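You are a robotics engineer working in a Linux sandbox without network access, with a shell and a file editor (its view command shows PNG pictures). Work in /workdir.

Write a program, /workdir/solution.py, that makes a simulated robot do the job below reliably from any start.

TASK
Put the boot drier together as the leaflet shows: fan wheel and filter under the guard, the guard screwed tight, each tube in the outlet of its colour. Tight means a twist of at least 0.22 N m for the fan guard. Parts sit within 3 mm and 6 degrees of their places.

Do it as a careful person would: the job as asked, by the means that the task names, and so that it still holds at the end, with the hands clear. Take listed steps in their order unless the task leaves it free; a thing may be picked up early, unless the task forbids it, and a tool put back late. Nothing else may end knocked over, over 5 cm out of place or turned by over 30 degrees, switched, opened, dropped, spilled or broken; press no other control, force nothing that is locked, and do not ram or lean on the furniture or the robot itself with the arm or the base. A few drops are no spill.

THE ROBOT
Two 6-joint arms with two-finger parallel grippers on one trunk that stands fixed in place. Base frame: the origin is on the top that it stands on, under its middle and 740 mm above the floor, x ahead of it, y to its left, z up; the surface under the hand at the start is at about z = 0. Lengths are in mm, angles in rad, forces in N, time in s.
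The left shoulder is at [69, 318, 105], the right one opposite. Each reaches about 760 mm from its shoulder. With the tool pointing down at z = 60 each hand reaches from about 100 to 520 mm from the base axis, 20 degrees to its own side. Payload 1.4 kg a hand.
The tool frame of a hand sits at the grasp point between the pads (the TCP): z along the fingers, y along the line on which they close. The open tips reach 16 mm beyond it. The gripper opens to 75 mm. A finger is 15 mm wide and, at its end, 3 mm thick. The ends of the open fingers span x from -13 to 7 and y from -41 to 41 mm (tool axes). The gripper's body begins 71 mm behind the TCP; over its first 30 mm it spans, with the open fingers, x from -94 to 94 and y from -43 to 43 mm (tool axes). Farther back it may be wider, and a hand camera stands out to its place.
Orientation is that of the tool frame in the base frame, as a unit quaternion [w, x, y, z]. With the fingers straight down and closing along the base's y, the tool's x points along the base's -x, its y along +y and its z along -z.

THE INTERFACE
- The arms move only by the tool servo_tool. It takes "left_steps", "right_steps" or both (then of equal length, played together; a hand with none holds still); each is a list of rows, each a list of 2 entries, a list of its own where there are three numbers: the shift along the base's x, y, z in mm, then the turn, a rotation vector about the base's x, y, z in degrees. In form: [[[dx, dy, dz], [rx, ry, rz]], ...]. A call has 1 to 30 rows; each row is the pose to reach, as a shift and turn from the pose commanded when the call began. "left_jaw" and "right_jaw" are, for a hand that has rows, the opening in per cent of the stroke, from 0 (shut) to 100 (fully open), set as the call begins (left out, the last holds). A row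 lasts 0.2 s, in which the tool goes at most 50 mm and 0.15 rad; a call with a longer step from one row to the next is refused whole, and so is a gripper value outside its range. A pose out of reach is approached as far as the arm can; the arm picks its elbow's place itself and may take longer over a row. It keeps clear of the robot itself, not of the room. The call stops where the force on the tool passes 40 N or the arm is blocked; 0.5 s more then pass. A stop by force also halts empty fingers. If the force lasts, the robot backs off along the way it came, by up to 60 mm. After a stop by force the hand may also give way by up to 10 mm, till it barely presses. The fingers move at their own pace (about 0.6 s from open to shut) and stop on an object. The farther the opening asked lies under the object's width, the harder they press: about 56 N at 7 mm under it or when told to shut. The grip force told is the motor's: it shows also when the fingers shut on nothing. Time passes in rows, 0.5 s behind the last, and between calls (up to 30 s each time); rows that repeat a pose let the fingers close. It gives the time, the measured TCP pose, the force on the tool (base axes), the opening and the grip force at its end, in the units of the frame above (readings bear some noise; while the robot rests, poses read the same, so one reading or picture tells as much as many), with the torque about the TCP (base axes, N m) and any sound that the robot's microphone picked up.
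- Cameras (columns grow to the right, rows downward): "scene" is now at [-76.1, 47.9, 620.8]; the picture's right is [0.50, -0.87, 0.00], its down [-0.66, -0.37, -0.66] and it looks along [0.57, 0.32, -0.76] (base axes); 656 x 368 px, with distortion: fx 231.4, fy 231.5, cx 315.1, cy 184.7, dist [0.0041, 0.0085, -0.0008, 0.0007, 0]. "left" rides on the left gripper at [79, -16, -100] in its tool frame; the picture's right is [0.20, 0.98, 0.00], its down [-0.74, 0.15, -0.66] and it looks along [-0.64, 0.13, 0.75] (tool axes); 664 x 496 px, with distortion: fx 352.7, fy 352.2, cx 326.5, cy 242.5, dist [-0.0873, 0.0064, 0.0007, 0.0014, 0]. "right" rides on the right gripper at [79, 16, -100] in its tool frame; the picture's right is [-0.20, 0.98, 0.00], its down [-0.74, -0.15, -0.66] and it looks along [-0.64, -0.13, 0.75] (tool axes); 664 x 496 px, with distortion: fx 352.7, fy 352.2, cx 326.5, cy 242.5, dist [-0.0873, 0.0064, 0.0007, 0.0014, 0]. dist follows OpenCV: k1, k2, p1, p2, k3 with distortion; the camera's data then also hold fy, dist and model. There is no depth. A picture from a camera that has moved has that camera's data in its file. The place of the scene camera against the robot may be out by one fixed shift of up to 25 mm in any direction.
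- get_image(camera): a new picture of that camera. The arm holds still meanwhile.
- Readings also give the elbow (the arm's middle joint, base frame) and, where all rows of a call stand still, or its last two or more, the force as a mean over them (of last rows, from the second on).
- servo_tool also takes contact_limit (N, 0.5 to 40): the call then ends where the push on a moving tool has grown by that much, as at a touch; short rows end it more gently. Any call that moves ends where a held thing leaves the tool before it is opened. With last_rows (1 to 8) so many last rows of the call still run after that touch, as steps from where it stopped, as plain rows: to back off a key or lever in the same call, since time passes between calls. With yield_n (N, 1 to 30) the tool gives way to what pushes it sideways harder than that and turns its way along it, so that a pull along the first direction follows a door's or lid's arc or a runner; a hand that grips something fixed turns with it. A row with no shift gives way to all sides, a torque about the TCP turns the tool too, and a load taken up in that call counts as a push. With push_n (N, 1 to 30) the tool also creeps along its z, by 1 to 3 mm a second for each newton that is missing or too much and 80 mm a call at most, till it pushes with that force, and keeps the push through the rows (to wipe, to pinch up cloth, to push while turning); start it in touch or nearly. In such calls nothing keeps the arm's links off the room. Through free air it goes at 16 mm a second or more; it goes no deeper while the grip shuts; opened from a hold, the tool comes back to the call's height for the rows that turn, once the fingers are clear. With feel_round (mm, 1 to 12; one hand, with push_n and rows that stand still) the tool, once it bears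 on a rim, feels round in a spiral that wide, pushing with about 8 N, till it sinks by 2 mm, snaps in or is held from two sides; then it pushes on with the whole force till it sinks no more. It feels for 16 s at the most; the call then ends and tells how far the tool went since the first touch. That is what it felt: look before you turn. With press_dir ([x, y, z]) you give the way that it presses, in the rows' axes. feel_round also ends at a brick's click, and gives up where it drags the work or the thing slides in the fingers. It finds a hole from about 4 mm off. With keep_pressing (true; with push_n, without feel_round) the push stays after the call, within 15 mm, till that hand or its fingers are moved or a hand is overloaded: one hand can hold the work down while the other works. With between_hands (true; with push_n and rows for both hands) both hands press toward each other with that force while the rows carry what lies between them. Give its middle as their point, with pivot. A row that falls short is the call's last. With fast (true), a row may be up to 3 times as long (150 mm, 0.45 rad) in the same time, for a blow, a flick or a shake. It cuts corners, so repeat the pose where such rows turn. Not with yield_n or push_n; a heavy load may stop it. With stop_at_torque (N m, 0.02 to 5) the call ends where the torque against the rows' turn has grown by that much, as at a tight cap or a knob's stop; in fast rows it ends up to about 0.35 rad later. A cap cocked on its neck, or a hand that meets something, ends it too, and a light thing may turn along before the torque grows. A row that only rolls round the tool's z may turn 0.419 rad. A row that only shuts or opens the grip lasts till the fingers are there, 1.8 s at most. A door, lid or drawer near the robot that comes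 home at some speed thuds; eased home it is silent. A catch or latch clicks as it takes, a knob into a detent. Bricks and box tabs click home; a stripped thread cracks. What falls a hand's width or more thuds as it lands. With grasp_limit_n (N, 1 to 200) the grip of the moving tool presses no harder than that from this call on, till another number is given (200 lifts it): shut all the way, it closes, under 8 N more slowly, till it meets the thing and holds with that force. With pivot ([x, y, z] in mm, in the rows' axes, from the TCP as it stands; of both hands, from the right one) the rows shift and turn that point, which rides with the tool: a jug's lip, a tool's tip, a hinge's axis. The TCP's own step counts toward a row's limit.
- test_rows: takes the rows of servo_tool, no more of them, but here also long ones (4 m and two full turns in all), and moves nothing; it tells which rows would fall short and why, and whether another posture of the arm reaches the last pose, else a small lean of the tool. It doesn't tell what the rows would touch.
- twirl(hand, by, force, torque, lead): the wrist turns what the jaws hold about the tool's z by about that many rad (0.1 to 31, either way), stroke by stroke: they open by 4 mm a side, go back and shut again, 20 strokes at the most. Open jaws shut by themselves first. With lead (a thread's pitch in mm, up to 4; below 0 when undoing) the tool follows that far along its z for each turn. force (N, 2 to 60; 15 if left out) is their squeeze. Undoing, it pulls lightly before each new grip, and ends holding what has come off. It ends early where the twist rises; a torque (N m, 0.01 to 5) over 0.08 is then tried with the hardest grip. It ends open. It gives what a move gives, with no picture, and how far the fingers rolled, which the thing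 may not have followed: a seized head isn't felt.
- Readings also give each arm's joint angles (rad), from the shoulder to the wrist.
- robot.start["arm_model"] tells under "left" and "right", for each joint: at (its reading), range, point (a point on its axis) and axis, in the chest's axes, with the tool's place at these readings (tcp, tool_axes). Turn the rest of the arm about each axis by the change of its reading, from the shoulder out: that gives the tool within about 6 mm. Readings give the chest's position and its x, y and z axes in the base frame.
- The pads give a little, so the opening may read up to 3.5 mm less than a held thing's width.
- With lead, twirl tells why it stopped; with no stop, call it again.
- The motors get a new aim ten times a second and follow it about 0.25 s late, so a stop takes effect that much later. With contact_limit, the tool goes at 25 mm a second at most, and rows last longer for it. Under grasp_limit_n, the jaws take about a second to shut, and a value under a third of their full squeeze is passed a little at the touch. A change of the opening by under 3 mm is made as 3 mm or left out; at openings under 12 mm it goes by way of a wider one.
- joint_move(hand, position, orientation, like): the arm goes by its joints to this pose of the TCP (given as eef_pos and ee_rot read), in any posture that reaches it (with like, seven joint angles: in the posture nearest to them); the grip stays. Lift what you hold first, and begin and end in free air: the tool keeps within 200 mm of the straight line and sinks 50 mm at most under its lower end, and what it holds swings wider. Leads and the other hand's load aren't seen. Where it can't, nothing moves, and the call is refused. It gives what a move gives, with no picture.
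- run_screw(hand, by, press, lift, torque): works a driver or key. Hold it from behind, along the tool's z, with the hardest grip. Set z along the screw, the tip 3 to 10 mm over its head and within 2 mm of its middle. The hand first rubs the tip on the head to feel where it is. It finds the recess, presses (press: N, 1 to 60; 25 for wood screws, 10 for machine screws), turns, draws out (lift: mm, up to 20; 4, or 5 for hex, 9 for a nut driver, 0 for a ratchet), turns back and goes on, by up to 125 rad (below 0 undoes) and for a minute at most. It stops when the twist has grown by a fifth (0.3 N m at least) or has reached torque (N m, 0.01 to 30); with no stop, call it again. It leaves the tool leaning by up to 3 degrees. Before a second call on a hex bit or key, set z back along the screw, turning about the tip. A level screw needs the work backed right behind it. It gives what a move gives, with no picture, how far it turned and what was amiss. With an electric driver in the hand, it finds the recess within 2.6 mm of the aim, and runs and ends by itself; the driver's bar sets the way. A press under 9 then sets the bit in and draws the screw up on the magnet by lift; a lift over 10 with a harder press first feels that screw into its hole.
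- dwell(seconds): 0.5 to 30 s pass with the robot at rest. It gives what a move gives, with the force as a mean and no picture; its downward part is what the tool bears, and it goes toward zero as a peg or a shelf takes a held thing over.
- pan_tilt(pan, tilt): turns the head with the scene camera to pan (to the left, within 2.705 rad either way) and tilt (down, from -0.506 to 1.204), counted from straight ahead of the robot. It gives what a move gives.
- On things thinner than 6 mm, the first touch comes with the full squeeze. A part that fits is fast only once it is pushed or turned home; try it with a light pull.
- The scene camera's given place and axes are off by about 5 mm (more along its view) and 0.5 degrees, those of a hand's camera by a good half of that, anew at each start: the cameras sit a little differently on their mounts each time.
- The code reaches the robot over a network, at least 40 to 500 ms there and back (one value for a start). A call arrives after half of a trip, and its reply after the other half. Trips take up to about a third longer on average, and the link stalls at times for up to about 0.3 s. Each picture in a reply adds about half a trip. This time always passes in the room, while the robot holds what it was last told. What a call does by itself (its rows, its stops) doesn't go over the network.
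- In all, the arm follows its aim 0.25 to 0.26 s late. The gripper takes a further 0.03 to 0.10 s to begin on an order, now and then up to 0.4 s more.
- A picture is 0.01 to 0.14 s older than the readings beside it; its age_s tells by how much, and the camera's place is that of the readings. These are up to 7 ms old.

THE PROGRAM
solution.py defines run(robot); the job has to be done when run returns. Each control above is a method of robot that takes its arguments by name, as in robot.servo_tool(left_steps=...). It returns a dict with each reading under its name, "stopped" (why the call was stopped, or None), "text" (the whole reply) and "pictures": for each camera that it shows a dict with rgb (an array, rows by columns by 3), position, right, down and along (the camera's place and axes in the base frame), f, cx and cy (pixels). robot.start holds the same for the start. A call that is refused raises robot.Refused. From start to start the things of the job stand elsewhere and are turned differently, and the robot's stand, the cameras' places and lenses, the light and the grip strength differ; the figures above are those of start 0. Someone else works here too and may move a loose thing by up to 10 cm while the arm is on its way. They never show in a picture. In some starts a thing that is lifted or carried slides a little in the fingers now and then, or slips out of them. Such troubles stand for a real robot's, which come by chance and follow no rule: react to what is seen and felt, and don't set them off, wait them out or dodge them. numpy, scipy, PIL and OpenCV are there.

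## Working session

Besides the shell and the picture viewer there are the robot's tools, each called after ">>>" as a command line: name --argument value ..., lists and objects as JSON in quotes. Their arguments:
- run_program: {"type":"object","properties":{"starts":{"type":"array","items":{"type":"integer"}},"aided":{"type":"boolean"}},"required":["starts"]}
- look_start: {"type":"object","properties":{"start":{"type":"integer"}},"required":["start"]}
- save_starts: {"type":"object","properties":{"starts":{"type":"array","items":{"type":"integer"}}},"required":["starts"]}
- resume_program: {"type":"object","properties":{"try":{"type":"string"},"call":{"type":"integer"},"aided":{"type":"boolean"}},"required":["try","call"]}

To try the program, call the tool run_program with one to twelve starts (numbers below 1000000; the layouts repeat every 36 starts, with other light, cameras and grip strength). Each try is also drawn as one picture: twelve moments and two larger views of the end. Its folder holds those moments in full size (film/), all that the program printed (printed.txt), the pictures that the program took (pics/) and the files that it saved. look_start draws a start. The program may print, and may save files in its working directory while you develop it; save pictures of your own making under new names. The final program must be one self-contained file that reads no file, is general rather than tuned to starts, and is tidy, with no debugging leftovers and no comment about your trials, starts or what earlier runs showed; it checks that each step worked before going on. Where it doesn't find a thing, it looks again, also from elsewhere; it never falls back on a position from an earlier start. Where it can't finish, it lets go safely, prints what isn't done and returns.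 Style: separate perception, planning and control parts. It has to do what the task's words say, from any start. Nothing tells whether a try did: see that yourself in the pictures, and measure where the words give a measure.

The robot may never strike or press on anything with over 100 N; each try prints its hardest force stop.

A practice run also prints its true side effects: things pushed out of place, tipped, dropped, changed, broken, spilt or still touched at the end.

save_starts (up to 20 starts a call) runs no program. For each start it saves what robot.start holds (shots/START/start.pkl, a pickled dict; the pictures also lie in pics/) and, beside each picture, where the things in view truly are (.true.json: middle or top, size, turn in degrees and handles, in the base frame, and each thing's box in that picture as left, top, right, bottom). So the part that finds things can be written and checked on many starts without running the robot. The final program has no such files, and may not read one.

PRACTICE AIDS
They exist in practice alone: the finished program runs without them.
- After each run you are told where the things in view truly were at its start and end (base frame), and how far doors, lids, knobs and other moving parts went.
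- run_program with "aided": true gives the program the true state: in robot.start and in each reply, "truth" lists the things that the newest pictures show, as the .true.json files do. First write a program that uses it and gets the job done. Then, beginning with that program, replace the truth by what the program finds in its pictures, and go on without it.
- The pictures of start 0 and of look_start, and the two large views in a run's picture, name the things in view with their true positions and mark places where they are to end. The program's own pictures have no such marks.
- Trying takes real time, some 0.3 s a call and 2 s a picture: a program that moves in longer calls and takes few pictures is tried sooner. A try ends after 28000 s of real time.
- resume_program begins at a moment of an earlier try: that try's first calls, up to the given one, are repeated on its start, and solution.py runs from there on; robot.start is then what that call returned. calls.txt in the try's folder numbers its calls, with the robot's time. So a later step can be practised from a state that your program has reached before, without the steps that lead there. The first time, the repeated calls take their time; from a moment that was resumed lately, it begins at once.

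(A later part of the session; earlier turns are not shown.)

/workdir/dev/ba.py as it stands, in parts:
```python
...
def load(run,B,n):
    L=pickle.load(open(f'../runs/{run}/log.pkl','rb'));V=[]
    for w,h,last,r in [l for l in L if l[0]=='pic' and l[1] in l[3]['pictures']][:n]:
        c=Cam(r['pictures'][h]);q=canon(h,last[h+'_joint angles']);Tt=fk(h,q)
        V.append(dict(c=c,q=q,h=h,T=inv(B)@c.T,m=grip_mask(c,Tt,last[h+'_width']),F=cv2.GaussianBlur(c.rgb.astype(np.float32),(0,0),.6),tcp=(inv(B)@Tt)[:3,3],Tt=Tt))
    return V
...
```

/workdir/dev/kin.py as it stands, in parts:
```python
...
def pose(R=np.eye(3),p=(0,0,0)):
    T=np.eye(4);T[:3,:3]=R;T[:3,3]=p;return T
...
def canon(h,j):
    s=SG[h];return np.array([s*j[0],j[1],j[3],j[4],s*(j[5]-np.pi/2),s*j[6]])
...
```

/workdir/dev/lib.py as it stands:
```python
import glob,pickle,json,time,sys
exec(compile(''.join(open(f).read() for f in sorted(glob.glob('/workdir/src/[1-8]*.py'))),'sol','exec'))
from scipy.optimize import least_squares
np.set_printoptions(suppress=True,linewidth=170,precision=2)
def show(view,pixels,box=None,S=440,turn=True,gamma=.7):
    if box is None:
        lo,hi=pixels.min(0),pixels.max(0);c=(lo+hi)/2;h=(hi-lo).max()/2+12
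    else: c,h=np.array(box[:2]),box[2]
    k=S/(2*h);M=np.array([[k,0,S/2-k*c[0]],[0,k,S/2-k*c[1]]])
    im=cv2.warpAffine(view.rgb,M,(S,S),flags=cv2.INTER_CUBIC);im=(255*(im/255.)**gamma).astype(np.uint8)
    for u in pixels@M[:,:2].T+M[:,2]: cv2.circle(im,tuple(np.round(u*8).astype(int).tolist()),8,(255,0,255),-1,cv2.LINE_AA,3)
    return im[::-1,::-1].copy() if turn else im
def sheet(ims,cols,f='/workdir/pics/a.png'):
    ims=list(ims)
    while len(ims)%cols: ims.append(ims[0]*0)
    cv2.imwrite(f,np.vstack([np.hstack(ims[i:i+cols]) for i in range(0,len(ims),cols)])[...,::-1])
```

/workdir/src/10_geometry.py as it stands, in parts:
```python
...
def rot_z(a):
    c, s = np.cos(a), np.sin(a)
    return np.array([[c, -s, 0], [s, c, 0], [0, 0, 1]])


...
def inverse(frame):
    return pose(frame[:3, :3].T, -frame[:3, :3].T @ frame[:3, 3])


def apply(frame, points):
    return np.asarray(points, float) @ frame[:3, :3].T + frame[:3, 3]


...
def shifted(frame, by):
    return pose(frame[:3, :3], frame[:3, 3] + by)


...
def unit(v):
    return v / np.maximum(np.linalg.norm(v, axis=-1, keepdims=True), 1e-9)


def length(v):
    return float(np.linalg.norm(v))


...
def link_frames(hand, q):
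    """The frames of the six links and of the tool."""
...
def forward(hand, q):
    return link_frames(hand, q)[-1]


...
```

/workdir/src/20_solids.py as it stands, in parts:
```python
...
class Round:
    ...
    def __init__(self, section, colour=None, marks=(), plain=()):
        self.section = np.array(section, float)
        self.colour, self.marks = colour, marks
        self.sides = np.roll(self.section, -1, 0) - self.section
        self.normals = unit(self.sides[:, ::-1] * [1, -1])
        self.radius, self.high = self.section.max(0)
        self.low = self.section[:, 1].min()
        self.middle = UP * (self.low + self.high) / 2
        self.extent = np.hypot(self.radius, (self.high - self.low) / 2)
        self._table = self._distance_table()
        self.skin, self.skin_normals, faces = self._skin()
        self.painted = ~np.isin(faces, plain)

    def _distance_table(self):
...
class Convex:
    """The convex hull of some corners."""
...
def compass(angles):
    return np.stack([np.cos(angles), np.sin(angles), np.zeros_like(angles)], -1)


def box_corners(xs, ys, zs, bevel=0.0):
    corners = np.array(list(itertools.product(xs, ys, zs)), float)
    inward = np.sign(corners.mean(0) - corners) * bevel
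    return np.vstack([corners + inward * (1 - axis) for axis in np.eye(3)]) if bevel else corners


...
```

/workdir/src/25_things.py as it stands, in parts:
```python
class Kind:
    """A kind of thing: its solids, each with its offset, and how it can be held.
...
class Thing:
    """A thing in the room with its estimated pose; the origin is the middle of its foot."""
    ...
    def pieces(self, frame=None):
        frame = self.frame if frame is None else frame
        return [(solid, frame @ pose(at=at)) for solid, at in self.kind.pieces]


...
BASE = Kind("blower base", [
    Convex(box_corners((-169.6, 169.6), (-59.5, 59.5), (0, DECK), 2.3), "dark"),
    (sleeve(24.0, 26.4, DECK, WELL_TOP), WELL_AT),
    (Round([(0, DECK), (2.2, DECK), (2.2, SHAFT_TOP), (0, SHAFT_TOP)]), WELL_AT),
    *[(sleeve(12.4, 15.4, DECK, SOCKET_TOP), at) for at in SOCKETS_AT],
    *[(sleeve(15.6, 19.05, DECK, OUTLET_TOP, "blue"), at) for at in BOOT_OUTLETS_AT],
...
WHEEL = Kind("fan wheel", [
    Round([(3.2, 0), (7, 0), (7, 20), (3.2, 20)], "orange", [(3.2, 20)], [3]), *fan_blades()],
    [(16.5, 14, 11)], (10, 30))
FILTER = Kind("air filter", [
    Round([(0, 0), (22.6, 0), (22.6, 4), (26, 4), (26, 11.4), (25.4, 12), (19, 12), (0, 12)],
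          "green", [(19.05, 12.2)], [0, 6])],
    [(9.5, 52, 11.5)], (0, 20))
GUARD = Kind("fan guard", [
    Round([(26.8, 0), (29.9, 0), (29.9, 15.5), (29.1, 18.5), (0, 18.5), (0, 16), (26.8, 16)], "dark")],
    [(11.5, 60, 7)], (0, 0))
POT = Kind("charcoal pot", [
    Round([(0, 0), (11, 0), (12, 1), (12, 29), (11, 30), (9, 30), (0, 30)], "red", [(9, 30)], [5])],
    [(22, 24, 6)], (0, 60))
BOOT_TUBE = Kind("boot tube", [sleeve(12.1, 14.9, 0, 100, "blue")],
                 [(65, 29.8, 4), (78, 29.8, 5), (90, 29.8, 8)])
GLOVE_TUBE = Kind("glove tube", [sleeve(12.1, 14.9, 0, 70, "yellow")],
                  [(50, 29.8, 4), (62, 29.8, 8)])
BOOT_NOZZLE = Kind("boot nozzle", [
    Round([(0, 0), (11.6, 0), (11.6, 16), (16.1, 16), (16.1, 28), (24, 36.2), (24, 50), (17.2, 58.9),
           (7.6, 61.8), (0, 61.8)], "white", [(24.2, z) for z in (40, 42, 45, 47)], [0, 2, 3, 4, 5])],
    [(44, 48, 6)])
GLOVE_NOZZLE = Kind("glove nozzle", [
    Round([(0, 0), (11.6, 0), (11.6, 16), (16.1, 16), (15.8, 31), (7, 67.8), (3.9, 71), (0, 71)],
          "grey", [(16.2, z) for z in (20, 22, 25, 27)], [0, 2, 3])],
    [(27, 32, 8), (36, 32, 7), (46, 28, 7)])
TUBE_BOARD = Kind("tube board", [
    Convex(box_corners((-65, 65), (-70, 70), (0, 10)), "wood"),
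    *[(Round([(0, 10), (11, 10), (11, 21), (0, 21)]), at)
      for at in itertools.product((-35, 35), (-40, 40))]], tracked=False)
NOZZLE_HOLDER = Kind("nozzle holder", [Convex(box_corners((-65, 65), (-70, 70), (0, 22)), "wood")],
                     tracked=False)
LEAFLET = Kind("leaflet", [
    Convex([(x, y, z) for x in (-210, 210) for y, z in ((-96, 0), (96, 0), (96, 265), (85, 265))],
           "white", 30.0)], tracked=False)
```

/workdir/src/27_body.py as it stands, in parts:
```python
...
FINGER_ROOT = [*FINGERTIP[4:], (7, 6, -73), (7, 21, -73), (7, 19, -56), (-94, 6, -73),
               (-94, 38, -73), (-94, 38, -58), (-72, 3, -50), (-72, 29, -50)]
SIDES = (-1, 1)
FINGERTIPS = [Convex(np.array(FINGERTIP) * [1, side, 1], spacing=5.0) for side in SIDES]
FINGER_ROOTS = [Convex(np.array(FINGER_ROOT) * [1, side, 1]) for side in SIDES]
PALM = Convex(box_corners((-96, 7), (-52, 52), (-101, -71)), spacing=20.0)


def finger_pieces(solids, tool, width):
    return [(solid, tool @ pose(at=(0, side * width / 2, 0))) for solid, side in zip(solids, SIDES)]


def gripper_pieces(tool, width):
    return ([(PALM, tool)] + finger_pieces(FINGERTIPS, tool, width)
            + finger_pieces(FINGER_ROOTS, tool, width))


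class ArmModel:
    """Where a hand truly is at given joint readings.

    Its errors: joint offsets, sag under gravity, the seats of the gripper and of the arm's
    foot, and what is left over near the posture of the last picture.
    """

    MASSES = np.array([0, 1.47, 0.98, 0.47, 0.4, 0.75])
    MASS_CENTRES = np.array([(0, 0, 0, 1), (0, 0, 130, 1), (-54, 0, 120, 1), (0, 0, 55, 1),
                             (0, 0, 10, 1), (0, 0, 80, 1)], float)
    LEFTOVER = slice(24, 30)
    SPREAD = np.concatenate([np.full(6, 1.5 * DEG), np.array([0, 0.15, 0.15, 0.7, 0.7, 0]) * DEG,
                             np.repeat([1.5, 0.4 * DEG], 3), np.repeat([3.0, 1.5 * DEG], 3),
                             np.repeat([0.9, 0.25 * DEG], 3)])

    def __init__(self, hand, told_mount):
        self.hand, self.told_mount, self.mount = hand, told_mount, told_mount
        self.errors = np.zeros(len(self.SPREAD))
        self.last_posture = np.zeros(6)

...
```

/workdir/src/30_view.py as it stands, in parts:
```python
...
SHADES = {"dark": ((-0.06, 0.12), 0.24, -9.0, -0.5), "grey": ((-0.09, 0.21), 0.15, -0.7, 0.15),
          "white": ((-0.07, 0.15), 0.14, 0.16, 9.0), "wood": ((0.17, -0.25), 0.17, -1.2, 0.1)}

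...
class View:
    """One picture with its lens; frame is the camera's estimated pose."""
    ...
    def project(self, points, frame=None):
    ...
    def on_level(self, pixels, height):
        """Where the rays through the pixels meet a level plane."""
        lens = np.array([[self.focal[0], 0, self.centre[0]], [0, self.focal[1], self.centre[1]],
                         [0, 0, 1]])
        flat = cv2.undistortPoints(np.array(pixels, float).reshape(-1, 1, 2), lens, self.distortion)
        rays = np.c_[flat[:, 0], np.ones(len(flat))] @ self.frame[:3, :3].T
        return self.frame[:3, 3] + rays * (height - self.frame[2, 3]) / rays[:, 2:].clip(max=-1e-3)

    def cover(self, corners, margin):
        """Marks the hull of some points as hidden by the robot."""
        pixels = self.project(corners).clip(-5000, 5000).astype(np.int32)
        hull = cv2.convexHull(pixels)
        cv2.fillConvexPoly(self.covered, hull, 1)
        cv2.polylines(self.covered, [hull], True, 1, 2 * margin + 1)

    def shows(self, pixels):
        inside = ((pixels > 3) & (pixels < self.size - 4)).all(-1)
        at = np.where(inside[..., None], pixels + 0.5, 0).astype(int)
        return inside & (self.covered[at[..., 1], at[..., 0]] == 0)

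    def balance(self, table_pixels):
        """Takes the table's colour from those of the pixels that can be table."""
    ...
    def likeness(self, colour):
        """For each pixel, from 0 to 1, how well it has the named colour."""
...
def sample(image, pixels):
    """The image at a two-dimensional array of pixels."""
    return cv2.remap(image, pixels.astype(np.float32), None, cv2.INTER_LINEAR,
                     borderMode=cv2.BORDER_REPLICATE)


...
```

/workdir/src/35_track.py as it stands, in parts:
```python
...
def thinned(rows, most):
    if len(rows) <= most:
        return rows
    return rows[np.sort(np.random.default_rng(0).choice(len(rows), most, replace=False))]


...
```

View /workdir/pics/m0.png

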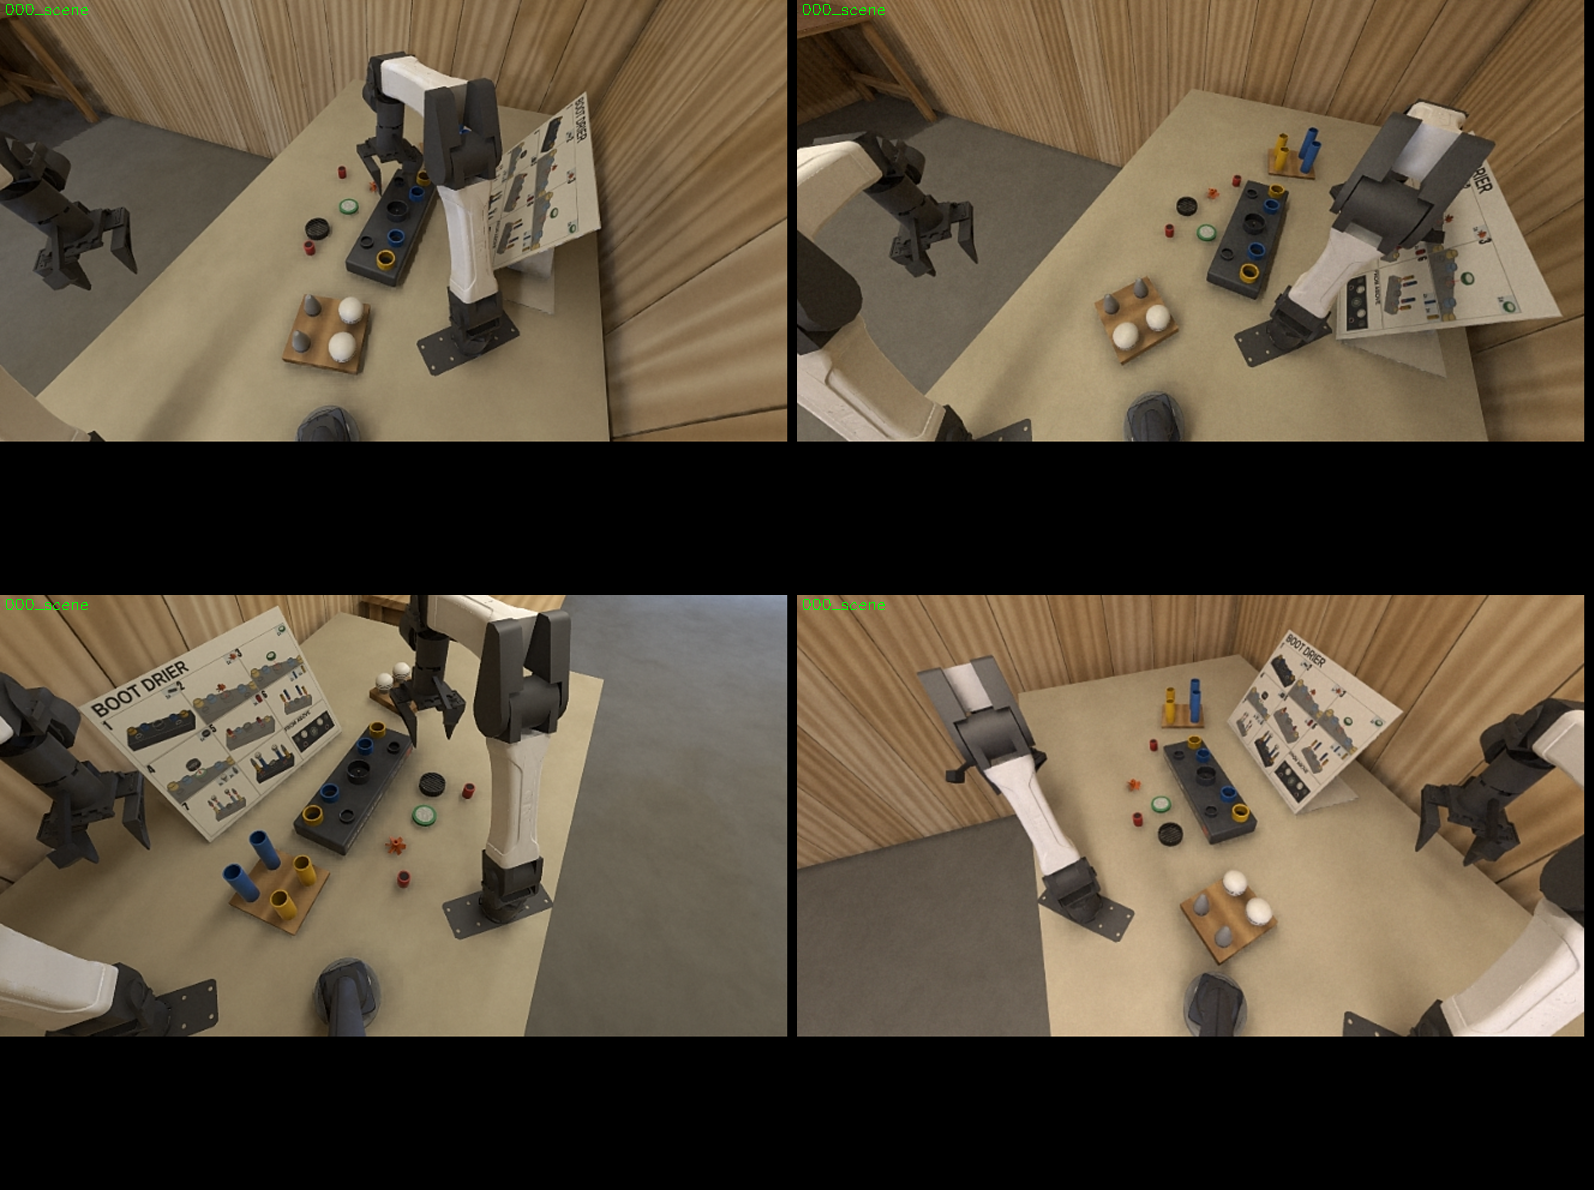

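```bash
cd /workdir && python - <<'EOF'
s=open('src/27_body.py').read()
a=s.index('FINGER_ROOTS =');b=s.index('class ArmModel')
s=s[:a]+'''FINGER_ROOTS = [Convex(np.array(FINGER_ROOT) * [1, side, 1]) for side in SIDES]
PALM = Convex(box_corners((-96, 7), (-52, 52), (-101, -71)), spacing=14.0)
WRIST = Convex([(-44, 0, z) + 30 * out for z in (-205, -101)
                for out in compass(np.arange(8) * np.pi / 4)], spacing=20.0)
STALK = Convex(box_corners((-15, 80), (-22, 22), (-130, -116)), spacing=20.0)
CAMERA_RADIUS, CAMERA_BEHIND_LENS = 21.0, 25.0
CAMERA_BODY = Convex(unit(box_corners(SIDES, SIDES, SIDES, 0.6)) * CAMERA_RADIUS
                     - UP * CAMERA_BEHIND_LENS, spacing=20.0)
LINKS = [Convex(box_corners(*spans, 12), spacing=30.0) for spans in (
    ((-42, 55), (-45, 45), (-105, 35)), ((-36, 36), (-45, 45), (-30, 300)),
    ((-92, 32), (-45, 45), (-32, 277)), ((-34, 65), (-36, 36), (-30, 105)))]
HEAD_POST = Convex(box_corners((-150, -50), (-50, 50), (0, 450), 20), spacing=100.0)


def finger_pieces(solids, tool, width):
    return [(solid, tool @ pose(at=(0, side * width / 2, 0))) for solid, side in zip(solids, SIDES)]


def gripper_pieces(tool, width):
    return ([(PALM, tool)] + finger_pieces(FINGERTIPS, tool, width)
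            + finger_pieces(FINGER_ROOTS, tool, width))


def hand_pieces(tool, width, mount):
    return gripper_pieces(tool, width) + [(WRIST, tool), (STALK, tool), (CAMERA_BODY, tool @ mount)]


def link_pieces(hand, q):
    return list(zip(LINKS, link_frames(hand, q)))


'''+s[b:]
open('src/27_body.py','w').write(s)
EOF
cat > dev/ov.py <<'EOF'
from lib import *
from kin import canon
ims=[];ims2=[]
for s in (21,34,4,13,7,0):
    d=pickle.load(open(f'../shots/{s}/start.pkl','rb'));v=View(d['pictures']['scene'])
    im=cv2.resize(v.rgb,None,fx=1.4,fy=1.4)
    def hull(c,col): cv2.polylines(im,[cv2.convexHull(((v.project(c)+.5)*1.4).clip(-5000,5000).astype(np.int32))],True,col,1)
    for h in HANDS:
        X=inverse(pose(np.array(d['arm_model'][h]['tool_axes']).T,d[h+'_eef_pos']))@View(d['pictures'][h]).told
        q=canon(h,d[h+'_joint angles'])
        for so,f in link_pieces(h,q)+hand_pieces(forward(h,q),75,X): hull(apply(f,so.corners),(255,0,255))
    hull(HEAD_POST.corners,(255,0,0))
    for f in glob.glob(f'../shots/{s}/pics/*.true.json'):
        for t in json.load(open(f))['things']:
            if t['name']=='leaflet':
                print(s,t);F=pose(rot_z(t['yaw']*DEG),[*t['centre'][:2],0])
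                hull(apply(F,[(x,y,z) for x in(-210,210) for y,z in((-96,0),(96,265))]),(0,255,255))
    ims.append(im)
sheet(ims,2)
EOF
cd dev && python ov.py
```

```text
21 {'name': 'leaflet', 'centre': [253.0, -561.0, 133.0], 'size': [420.0, 193.0, 265.0], 'yaw': 137.0, 'tilt': 0, 'foot_top_z': [0.0, 265.0], 'box': [407, 76, 501, 262]}
21 {'name': 'leaflet', 'centre': [253.0, -561.0, 133.0], 'size': [420.0, 193.0, 265.0], 'yaw': 137.0, 'tilt': 0, 'foot_top_z': [0.0, 265.0], 'box': [-28, -12, 8, 305]}
21 {'name': 'leaflet', 'centre': [253.0, -561.0, 133.0], 'size': [420.0, 193.0, 265.0], 'yaw': 137.0, 'tilt': 0, 'foot_top_z': [0.0, 265.0]}
34 {'name': 'leaflet', 'centre': [105.0, -603.0, 133.0], 'size': [420.0, 193.0, 265.0], 'yaw': 139.0, 'tilt': 0, 'foot_top_z': [0.0, 265.0], 'box': [449, 108, 640, 318]}
34 {'name': 'leaflet', 'centre': [105.0, -603.0, 133.0], 'size': [420.0, 193.0, 265.0], 'yaw': 139.0, 'tilt': 0, 'foot_top_z': [0.0, 265.0], 'box': [-11, -34, 459, 520]}
34 {'name': 'leaflet', 'centre': [105.0, -603.0, 133.0], 'size': [420.0, 193.0, 265.0], 'yaw': 139.0, 'tilt': 0, 'foot_top_z': [0.0, 265.0]}
13 {'name': 'leaflet', 'centre': [701.0, 31.0, 133.0], 'size': [420.0, 193.0, 265.0], 'yaw': -137.0, 'tilt': 0, 'foot_top_z': [0.0, 265.0], 'box': [358, 28, 506, 184]}
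13 {'name': 'leaflet', 'centre': [701.0, 31.0, 133.0], 'size': [420.0, 193.0, 265.0], 'yaw': -137.0, 'tilt': 0, 'foot_top_z': [0.0, 265.0], 'box': [528, 173, 685, 492]}
13 {'name': 'leaflet', 'centre': [701.0, 31.0, 133.0], 'size': [420.0, 193.0, 265.0], 'yaw': -137.0, 'tilt': 0, 'foot_top_z': [0.0, 265.0], 'box': [-18, 444, 54, 506]}
```

View /workdir/pics/a.png

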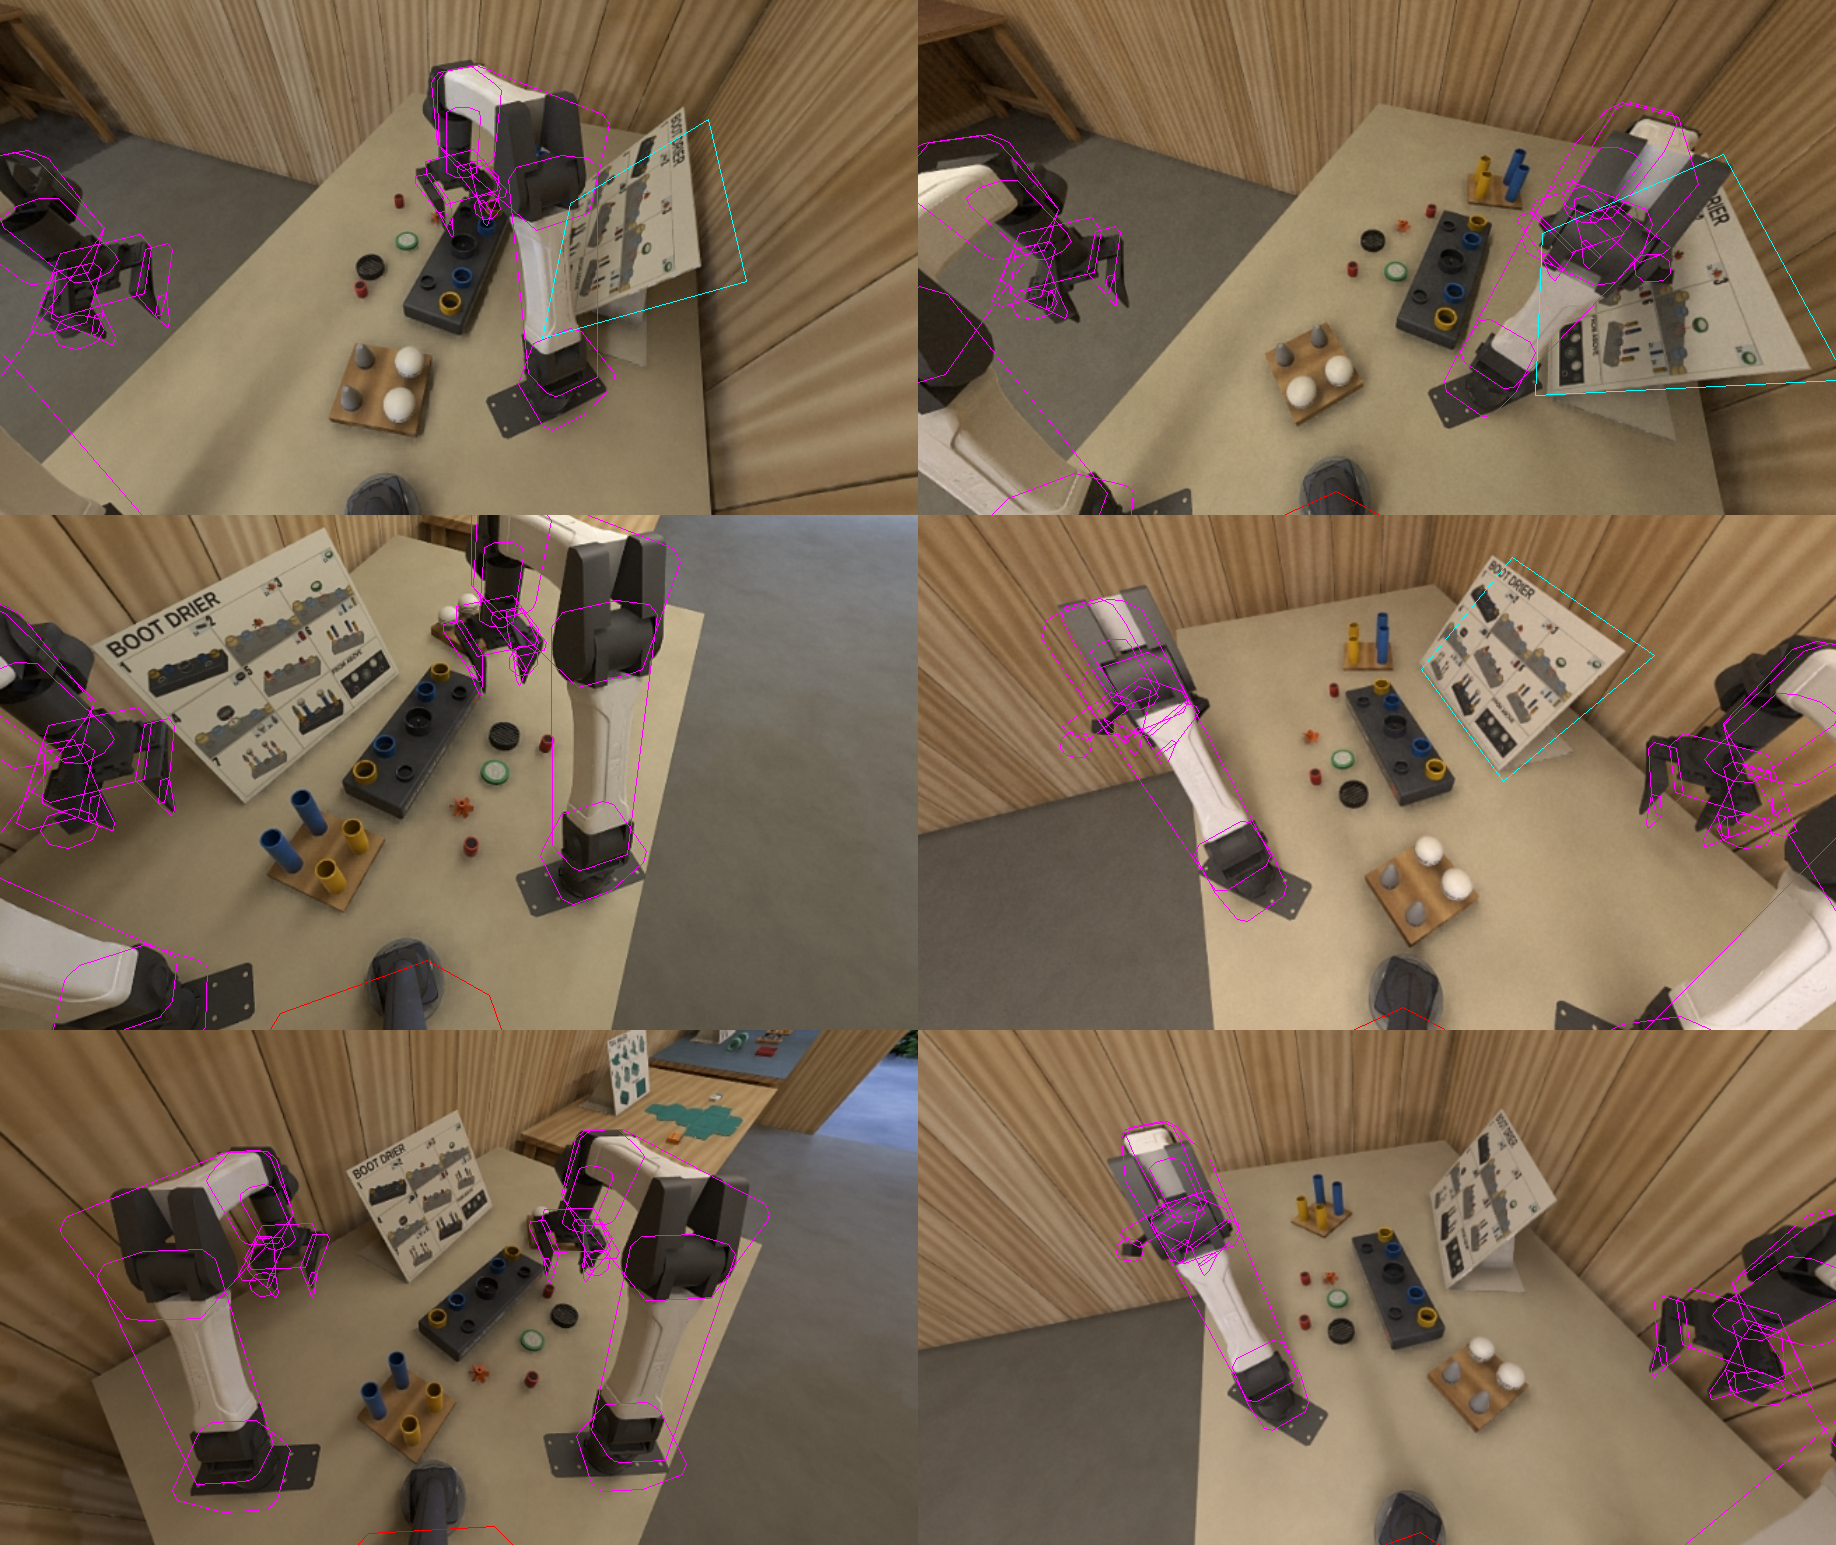

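```bash
cd /workdir && python - <<'EOF'
s=open('src/27_body.py').read()
s=s.replace('''HEAD_POST = Convex(box_corners((-150, -50), (-50, 50), (0, 450), 20), spacing=100.0)
''','''MOUNTINGS = [Convex(box_corners(*spans), spacing=100.0) for spans in (
    ((-100, 5), (-50, 50), (-20, 70), 20), ((-120, -30), (-30, 30), (0, 450)),
    ((24, 96), (200, 400), (0, 10)), ((24, 96), (-400, -200), (0, 10)))]
''')
open('src/27_body.py','w').write(s)
s=open('src/25_things.py').read()
a=s.index('LEAFLET =')
s=s[:a]+'''LEAFLET = Kind("leaflet", [
    Convex([(x, y, z) for x in (-210, 210) for y, z in ((-96, 0), (-92, 0), (44, 265), (48, 265))],
           "paper", 30.0),
    Convex([(x, y, z) for x in (-150, 150) for y, z in ((-92, 0), (96, 0), (20, 210))], spacing=60.0)],
    tracked=False)


def rack_places(glove_kind, boot_kind, height):
    return [(kind, np.array([x, y, height]))
            for kind, y in ((glove_kind, -40), (boot_kind, 40)) for x in (-35, 35)]


RACKED = {TUBE_BOARD: rack_places(GLOVE_TUBE, BOOT_TUBE, 10.0),
          NOZZLE_HOLDER: rack_places(GLOVE_NOZZLE, BOOT_NOZZLE, 6.0)}

'''
open('src/25_things.py','w').write(s)
s=open('src/30_view.py').read()
s=s.replace('''"wood": ((0.17, -0.25), 0.17, -1.2, 0.1)}''','''"wood": ((0.17, -0.25), 0.17, -1.2, 0.1),
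          "paper": ((-0.07, 0.21), 0.165, -0.9, 9.0)}''')
open('src/30_view.py','w').write(s)
EOF
cat > src/33_search.py <<'EOF'

# ======================================================================================
# Perception: finding things anywhere in a picture
# ======================================================================================


class Patch:
    """A body of one colour: points well inside it, and the outermost points of its hull."""

    BEARINGS = compass(np.arange(12) * np.pi / 6)[:, :2]

    def __init__(self, pieces):
        skin = np.vstack([solid.skin[solid.painted] + at for solid, at in pieces])
        corners = np.vstack([solid.corners + at for solid, at in pieces])
        self.colour = pieces[0][0].colour
        self.middle = (skin.min(0) + skin.max(0)) / 2
        self.inner = self.middle + 0.85 * (np.random.default_rng(0).permutation(skin)[:40] - self.middle)
        self.hull = corners[ConvexHull(corners).vertices]

    def presence(self, view, frames, count=None):
        """How well the colour shows where the body would be; hidden parts count a little."""
        pixels = view.project(placed(frames, self.inner[:count]))
        return np.where(view.shows(pixels), sample(view.likeness(self.colour), pixels), 0.2).mean(1)

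    def overspill(self, view, frames):
        """How well the colour shows just outside the body."""
        pixels = view.project(placed(frames, self.hull))
        outermost = (pixels @ self.BEARINGS.T).argmax(1)
        ring = np.take_along_axis(pixels, outermost[..., None], 1) + 2 * self.BEARINGS
        ring += 0.08 * (ring - ring.mean(1, keepdims=True))
        ring = np.hstack([ring + share * (np.roll(ring, 1, 1) - ring) for share in (0.25, 0.75)])
        return (view.shows(ring) * sample(view.likeness(self.colour), ring)).mean(1)


class Pattern:
    """The patches of colour by which a kind of thing is recognised."""

    def __init__(self, kind):
        self.kind = kind
        if kind is BASE:
            self.patches = [Patch([piece]) for piece in kind.pieces if piece[0].colour]
        else:
            self.patches = [Patch([piece for piece in kind.pieces if piece[0].colour])]
            self.patches += [Patch([(item.pieces[0][0], at)]) for item, at in RACKED.get(kind, ())]

    def merit(self, view, frames):
        return np.mean([patch.presence(view, frames) - patch.overspill(view, frames)
                        for patch in self.patches], axis=0)

    def search(self, view, rest, near, within, count=3):
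        """The likeliest poses as (merit, frame): rest turned about the vertical and shifted level."""
        frames = self._seeds(view, rest)
        frames = frames[np.linalg.norm(frames[:, :2, 3] - near[:2], axis=1) < within]
        if not len(frames):
            return []
        frames = thinned(frames, 30000)
        rough = sum(patch.presence(view, frames, 10) for patch in self.patches)
        frames = frames[np.argsort(-rough)[:2500]]
        frames = frames[np.argsort(-self.merit(view, frames))]
        found = []
        while len(frames) and len(found) < count:
            found.append(self._climb(view, frames[0]))
            middles = placed(frames, self.patches[0].middle[None])[:, 0]
            frames = frames[np.linalg.norm(middles - middles[0], axis=1) > 25]
        return sorted(found, key=lambda find: -find[0])

    def _seeds(self, view, rest):
        """Poses that put one of the patches on a pixel of its colour."""
        turns = 1 if len(self.kind.pieces) == len(self.patches) == 1 and abs(rest[2, 2]) > 0.99 else 36
        turned = np.array([pose(rot_z(2 * np.pi * k / turns)) @ rest for k in range(turns)])
        cell, seeds = max(4.0, self.kind.radius / 12), [np.empty((0, 4, 4))]
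        for patch in self.patches[1:] or self.patches:
            pixels = np.argwhere((view.likeness(patch.colour) > 0.5) & (view.covered == 0))[:, ::-1]
            if len(pixels):
                middles = placed(turned, patch.middle[None])[:, 0]
                spots = view.on_level(thinned(pixels, 20000), middles[0, 2])[:, :2]
                spots = np.unique(np.rint(spots[abs(spots).max(1) < 1200] / cell), axis=0) * cell
                frames = np.tile(turned, (len(spots), 1, 1, 1))
                frames[..., :2, 3] += spots[:, None] - middles[:, :2]
                seeds.append(frames.reshape(-1, 4, 4))
        return np.vstack(seeds)

    def _climb(self, view, frame):
        moves = np.array(list(itertools.product((0, -1, 1), repeat=3)))
        for step in np.array([2, 2, 1, 1, 0.5, 0.5, 0.25]) * max(2.0, self.kind.radius / 25):
            middle = apply(frame, self.patches[0].middle)
            frames = np.array([pose(rot_z(turn / self.kind.extent), middle + (x, y, 0))
                               @ shifted(frame, -middle) for x, y, turn in moves * step])
            merits = self.merit(view, frames)
            frame = frames[merits.argmax()]
        return float(merits.max()), frame


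def placed(frames, points):
    """The same points in each of many frames."""
    return points @ frames[:, :3, :3].transpose(0, 2, 1) + frames[:, None, :3, 3]


EOF
python - <<'EOF'
s=open('/workdir/src/20_solids.py').read()
s=s.replace('''        self._table = self._distance_table()
''','''        self.corners = np.vstack([compass(np.arange(10) * np.pi / 5) * r + UP * z
                                  for r, z in self.section if r > 0])
        self._table = self._distance_table()
''')
open('/workdir/src/20_solids.py','w').write(s)
EOF
cat > dev/sv.py <<'EOF'
from lib import *
from kin import canon
def truth(s):
    T={}
    for f in glob.glob(f'../shots/{s}/pics/*.true.json'):
        for t in json.load(open(f))['things']: T[(t['name'],tuple(t['centre']))]=t
    return list(T.values())
KS=[BASE,LEAFLET,TUBE_BOARD,NOZZLE_HOLDER,WHEEL,FILTER,POT,POT,GUARD];P={k:Pattern(k) for k in KS}
ims=[]
for s in eval(sys.argv[1]):
    t0=time.time()
    d=pickle.load(open(f'../shots/{s}/start.pkl','rb'));v=View(d['pictures']['scene']);im=v.rgb.copy()
    for h in HANDS:
        X=inverse(pose(np.array(d['arm_model'][h]['tool_axes']).T,d[h+'_eef_pos']))@View(d['pictures'][h]).told
        q=canon(h,d[h+'_joint angles'])
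        for so,f in link_pieces(h,q)+hand_pieces(forward(h,q),75,X): v.cover(apply(f,so.corners),3)
    for m in MOUNTINGS: v.cover(m.corners,6)
    g=np.array([(x,y,0) for x in range(0,600,15) for y in range(-500,500,15)]);v.balance(v.project(g))
    tr=truth(s);out=[]
    for k in KS:
        f=P[k].search(v,pose(),np.array([250,0]),750)
        if not f: out.append(k.name[:4]+' none');continue
        m,F=f[0];c=[t for t in tr if t['name']==k.name]
        e=min([(F[:2,3]-t['centre'][:2],(np.degrees(np.arctan2(F[1,0],F[0,0]))-t['yaw']+180)%360-180) for t in c],key=lambda e:length(e[0])) if c else None
        out.append(f"{k.name.split()[-1][:4]} {m:.2f}"+(f" ({e[0][0]:.0f},{e[0][1]:.0f}"+(f",{e[1]:.0f})" if k.radius>50 else ")") if e else ''))
        if m>.35:
            pcs=Thing(k,F).pieces()+[p for i,at in RACKED.get(k,()) for p in Thing(i,F@pose(at=at)).pieces()]
            for so,fr in pcs:
                v.cover(apply(fr,so.corners),1);cv2.polylines(im,[cv2.convexHull(v.project(apply(fr,so.corners)).round().astype(np.int32))],True,(255,0,255),1)
    print(s,f'{time.time()-t0:.1f}s',' | '.join(out));ims.append(im)
sheet(ims[:12],3)
EOF
cd dev && python sv.py "range(36)"
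```

```text
0 1.0s base 0.94 | leaf 0.87 | boar 0.77 (-1,15,1) | hold 0.85 (-3,8,-1) | whee 0.72 (2,12) | filt 0.69 (-2,11) | pot 0.92 (-3,10) | pot 0.90 (-3,10) | guar 1.00 (-1,10)
1 0.9s base 0.93 | leaf 0.94 (133,-49,178) | boar 0.70 (23,30,1) | hold 0.83 (13,22,1) | whee 0.76 (26,30) | filt 0.81 (19,29) | pot 0.95 (20,31) | pot 0.93 (15,25) | guar 1.00 (19,27)
2 1.0s base 0.93 | leaf 0.94 | boar 0.81 | hold 0.85 | whee 0.80 (26,18) | filt 0.84 (21,21) | pot 0.96 (21,22) | pot 0.94 (17,17) | guar 1.00 (20,18)
3 0.9s base 0.94 | leaf 0.98 (-19,3,-4) | boar 0.74 | hold 0.85 (-12,13,0) | whee 0.81 (-9,10) | filt 0.85 (-10,14) | pot 0.93 (-10,12) | pot 0.91 (-12,11) | guar 1.00 (-9,12)
4 1.0s base 0.93 (-1,-6,-1) | leaf 0.85 | boar 0.85 (-0,-3,0) | hold 0.49 (129,284,174) | whee 0.86 (-4,-6) | filt 0.19 (-26,19) | pot 0.86 (-3,-4) | pot 0.58 (-6,-4) | guar 1.00 (0,-10)
5 1.0s base 0.91 | leaf 0.94 (60,-42,-174) | boar 0.81 | hold 0.67 (-24,11,2) | whee 0.83 (-18,11) | filt 0.77 (-24,18) | pot 0.96 (-22,14) | pot 0.93 (-21,13) | guar 1.00 (-21,12)
6 1.0s base 0.81 (19,4,0) | leaf 0.99 (22,1,-3) | boar 0.82 (18,6,0) | hold 0.25 (-467,-207,-19) | whee 0.68 (12,-2) | filt 0.18 (-11,-11) | pot 0.89 (17,4) | char none | guar 0.85 (21,1)
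7 0.9s base 0.89 (18,2,-0) | leaf 0.99 | boar 0.82 (20,6,-0) | hold 0.27 (-232,-343,-100) | whee 0.78 (18,3) | filt 0.80 (20,2) | pot 0.81 (17,2) | pot 0.75 (18,4) | guar 1.00 (21,0)
8 0.8s base 0.59 (16,16,-3) | leaf 0.94 (84,-47,-179) | boar 0.35 (34,13,-45) | hold 0.86 | whee 0.80 (13,17) | filt 0.82 (10,18) | pot 0.93 (9,17) | char none | guar 0.98 (9,13)
9 1.0s base 0.95 | leaf 0.91 (-736,527,-84) | boar 0.84 | hold 0.84 | whee 0.85 (-14,0) | filt 0.22 (10,36) | pot 0.97 (-14,2) | pot 0.94 (-12,-3) | guar 1.00 (-16,0)
10 0.7s base 0.66 (-3,6,0) | leaf 0.92 (50,2,11) | tube none | hold 0.82 (-9,3,1) | whee 0.88 (-2,10) | filt 0.83 (-4,11) | pot 0.93 (-6,6) | pot 0.40 (-13,3) | guar 1.00 (-3,7)
11 0.9s base 0.94 | leaf 0.97 (8,-15,-1) | boar 0.70 | hold 0.86 (11,-6,-1) | whee 0.75 (16,-4) | filt 0.83 (14,-1) | pot 0.92 (13,-4) | pot 0.86 (16,-4) | guar 1.00 (17,-3)
12 0.9s base 0.93 | leaf 0.94 (-13,-4,-2) | boar 0.85 (-17,7,1) | hold 0.56 | whee 0.88 (-20,4) | filt 0.16 (-36,28) | pot 0.90 (-18,6) | pot 0.77 (-17,4) | guar 1.00 (-18,2)
13 0.9s base 0.94 | leaf 0.95 (12,8,-4) | boar 0.75 | hold 0.84 (16,13,-0) | whee 0.77 (24,12) | filt 0.76 (18,15) | pot 0.93 (17,14) | pot 0.93 (16,13) | guar 1.00 (22,15)
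14 0.9s base 0.94 | leaf 0.88 (-23,-34,54) | boar 0.76 | hold 0.86 (16,5,0) | whee 0.86 (20,10) | filt 0.85 (19,10) | pot 0.97 (17,10) | pot 0.97 (17,9) | guar 1.00 (20,12)
15 0.9s base 0.94 | leaf 0.93 (4,-17,-2) | boar 0.76 (6,-10,-2) | hold 0.83 (8,-8,1) | whee 0.79 (12,-7) | filt 0.83 (12,-5) | pot 0.93 (9,-7) | pot 0.86 (8,-10) | guar 1.00 (9,-6)
16 0.9s base 0.94 | leaf 0.88 (147,-42,-177) | boar 0.74 (10,-7,-1) | hold 0.81 | whee 0.76 (15,-6) | filt 0.76 (9,-5) | pot 0.91 (8,-7) | pot 0.89 (9,-5) | guar 1.00 (8,-5)
17 0.9s base 0.94 | leaf 0.90 (-23,10,3) | boar 0.79 | hold 0.77 (-18,10,0) | whee 0.87 (-17,6) | filt 0.23 (-46,-13) | pot 0.95 (-19,6) | pot 0.93 (-16,9) | guar 0.99 (-16,8)
18 0.8s base 0.71 (7,-14,-1) | leaf 0.92 (-860,294,-25) | tube none | hold 0.81 (7,-16,1) | whee 0.19 (658,-446) | filt 0.79 (8,-14) | pot 0.95 (9,-15) | pot 0.21 (509,-235) | guar 1.00 (10,-17)
19 0.9s base 0.93 | leaf 1.00 (65,-48,172) | boar 0.70 (-23,2,-3) | hold 0.84 (-17,11,1) | whee 0.82 (-20,4) | filt 0.22 (-34,-22) | pot 0.93 (-19,6) | pot 0.91 (-17,9) | guar 1.00 (-19,8)
20 0.7s base 0.70 (-5,-8,-1) | leaf 0.97 (63,-68,-178) | boar 0.19 (-99,-436,127) | hold 0.86 | whee 0.83 (-8,-9) | filt 0.87 (-6,-8) | pot 0.95 (-5,-10) | pot 0.29 (-17,-12) | guar 1.00 (-6,-9)
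21 0.6s base 0.69 (15,8,0) | leaf 0.81 (30,-144,-179) | tube none | hold 0.65 (13,14,1) | whee 0.23 (10,4) | filt 0.74 (22,7) | pot 0.95 (24,6) | pot 0.93 (18,9) | guar 1.00 (19,7)
22 0.8s base 0.95 | leaf 0.96 (-23,3,0) | boar 0.75 | hold 0.84 | whee 0.77 (-2,12) | filt 0.78 (-3,14) | pot 0.94 (-2,13) | pot 0.91 (-4,13) | guar 1.00 (0,15)
23 0.7s base 0.75 (4,8,0) | leaf 0.90 (-806,269,-42) | boar 0.13 (-45,-201,-69) | hold 0.85 | whee 0.82 (6,4) | filt 0.86 (7,9) | pot 0.91 (7,8) | pot 0.74 (8,2) | guar 1.00 (6,9)
24 0.8s base 0.67 (-14,6,-1) | leaf 0.88 (65,-59,-179) | boar 0.28 (40,17,6) | hold 0.69 (-20,7,1) | whee 0.84 (-10,8) | filt 0.86 (-12,9) | pot 0.92 (-15,7) | pot 0.85 (-13,5) | guar 1.00 (-14,10)
25 0.9s base 0.76 (27,1,-0) | leaf 0.91 (27,9,-3) | boar 0.83 (23,4,1) | hold 0.25 | whee 0.81 (24,-2) | filt 0.77 (28,-4) | pot 0.89 (26,1) | char none | guar 1.00 (33,-5)
26 0.8s base 0.93 | leaf 0.93 | boar 0.79 | hold 0.85 (12,17,-0) | whee 0.87 (23,26) | filt 0.24 (6,34) | pot 0.97 (26,27) | pot 0.94 (15,23) | guar 1.00 (17,24)
27 1.0s base 0.93 | leaf 0.92 (-696,-640,-18) | boar 0.70 | hold 0.53 | whee 0.76 (-8,4) | filt 0.72 (-9,8) | pot 0.77 (-8,7) | pot 0.61 (-4,6) | guar 0.98 (-4,4)
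28 0.9s base 0.95 | leaf 0.98 | boar 0.66 | hold 0.89 (-17,19,1) | whee 0.80 (-14,26) | filt 0.79 (-17,26) | pot 0.95 (-17,25) | pot 0.92 (-15,21) | guar 1.00 (-18,22)
29 0.9s base 0.67 (-12,5,1) | leaf 0.92 (-706,437,176) | boar 0.24 (37,6,-29) | hold 0.84 | whee 0.82 (-8,4) | filt 0.29 (-25,12) | pot 0.95 (-9,5) | pot 0.32 (416,-313) | guar 0.98 (-11,-0)
30 0.9s base 0.92 (12,4,1) | leaf 0.97 (9,8,-4) | boar 0.84 (9,5,1) | hold 0.59 | whee 0.82 (8,4) | filt 0.19 (-12,30) | pot 0.82 (11,2) | pot 0.81 (13,3) | guar 1.00 (15,4)
31 0.8s base 0.95 | leaf 0.95 | boar 0.85 | hold 0.87 (-17,-5,-0) | whee 0.84 (-13,-4) | filt 0.21 (-30,-26) | pot 0.96 (-14,-3) | pot 0.92 (-13,-3) | guar 1.00 (-14,-2)
32 0.8s base 0.94 (-6,11,0) | leaf 0.85 (-25,29,3) | boar 0.84 (-6,13,-1) | hold 0.61 | whee 0.88 (-10,10) | filt 0.18 (-27,-18) | pot 0.89 (-8,10) | pot 0.88 (-8,10) | guar 1.00 (-5,9)
33 0.8s base 0.94 | leaf 0.97 (-22,-8,-0) | boar 0.71 (-3,1,0) | hold 0.84 (-6,2,1) | whee 0.72 (0,2) | filt 0.71 (-4,1) | pot 0.83 (-6,1) | pot 0.82 (-5,0) | guar 1.00 (-2,3)
34 0.9s base 0.94 (-13,-17,-0) | leaf 0.86 (193,726,-5) | boar 0.71 (-20,-7,-1) | hold 0.68 | whee 0.73 (-16,-16) | filt 0.29 (-40,-36) | pot 0.88 (-17,-16) | pot 0.87 (-18,-11) | guar 0.95 (-12,-16)
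35 0.9s base 0.94 | leaf 0.93 | boar 0.72 (-11,-15,-1) | hold 0.84 (-1,-14,1) | whee 0.71 (1,-12) | filt 0.81 (-1,-11) | pot 0.91 (-0,-13) | pot 0.70 (-0,-11) | guar 1.00 (-2,-14)
```

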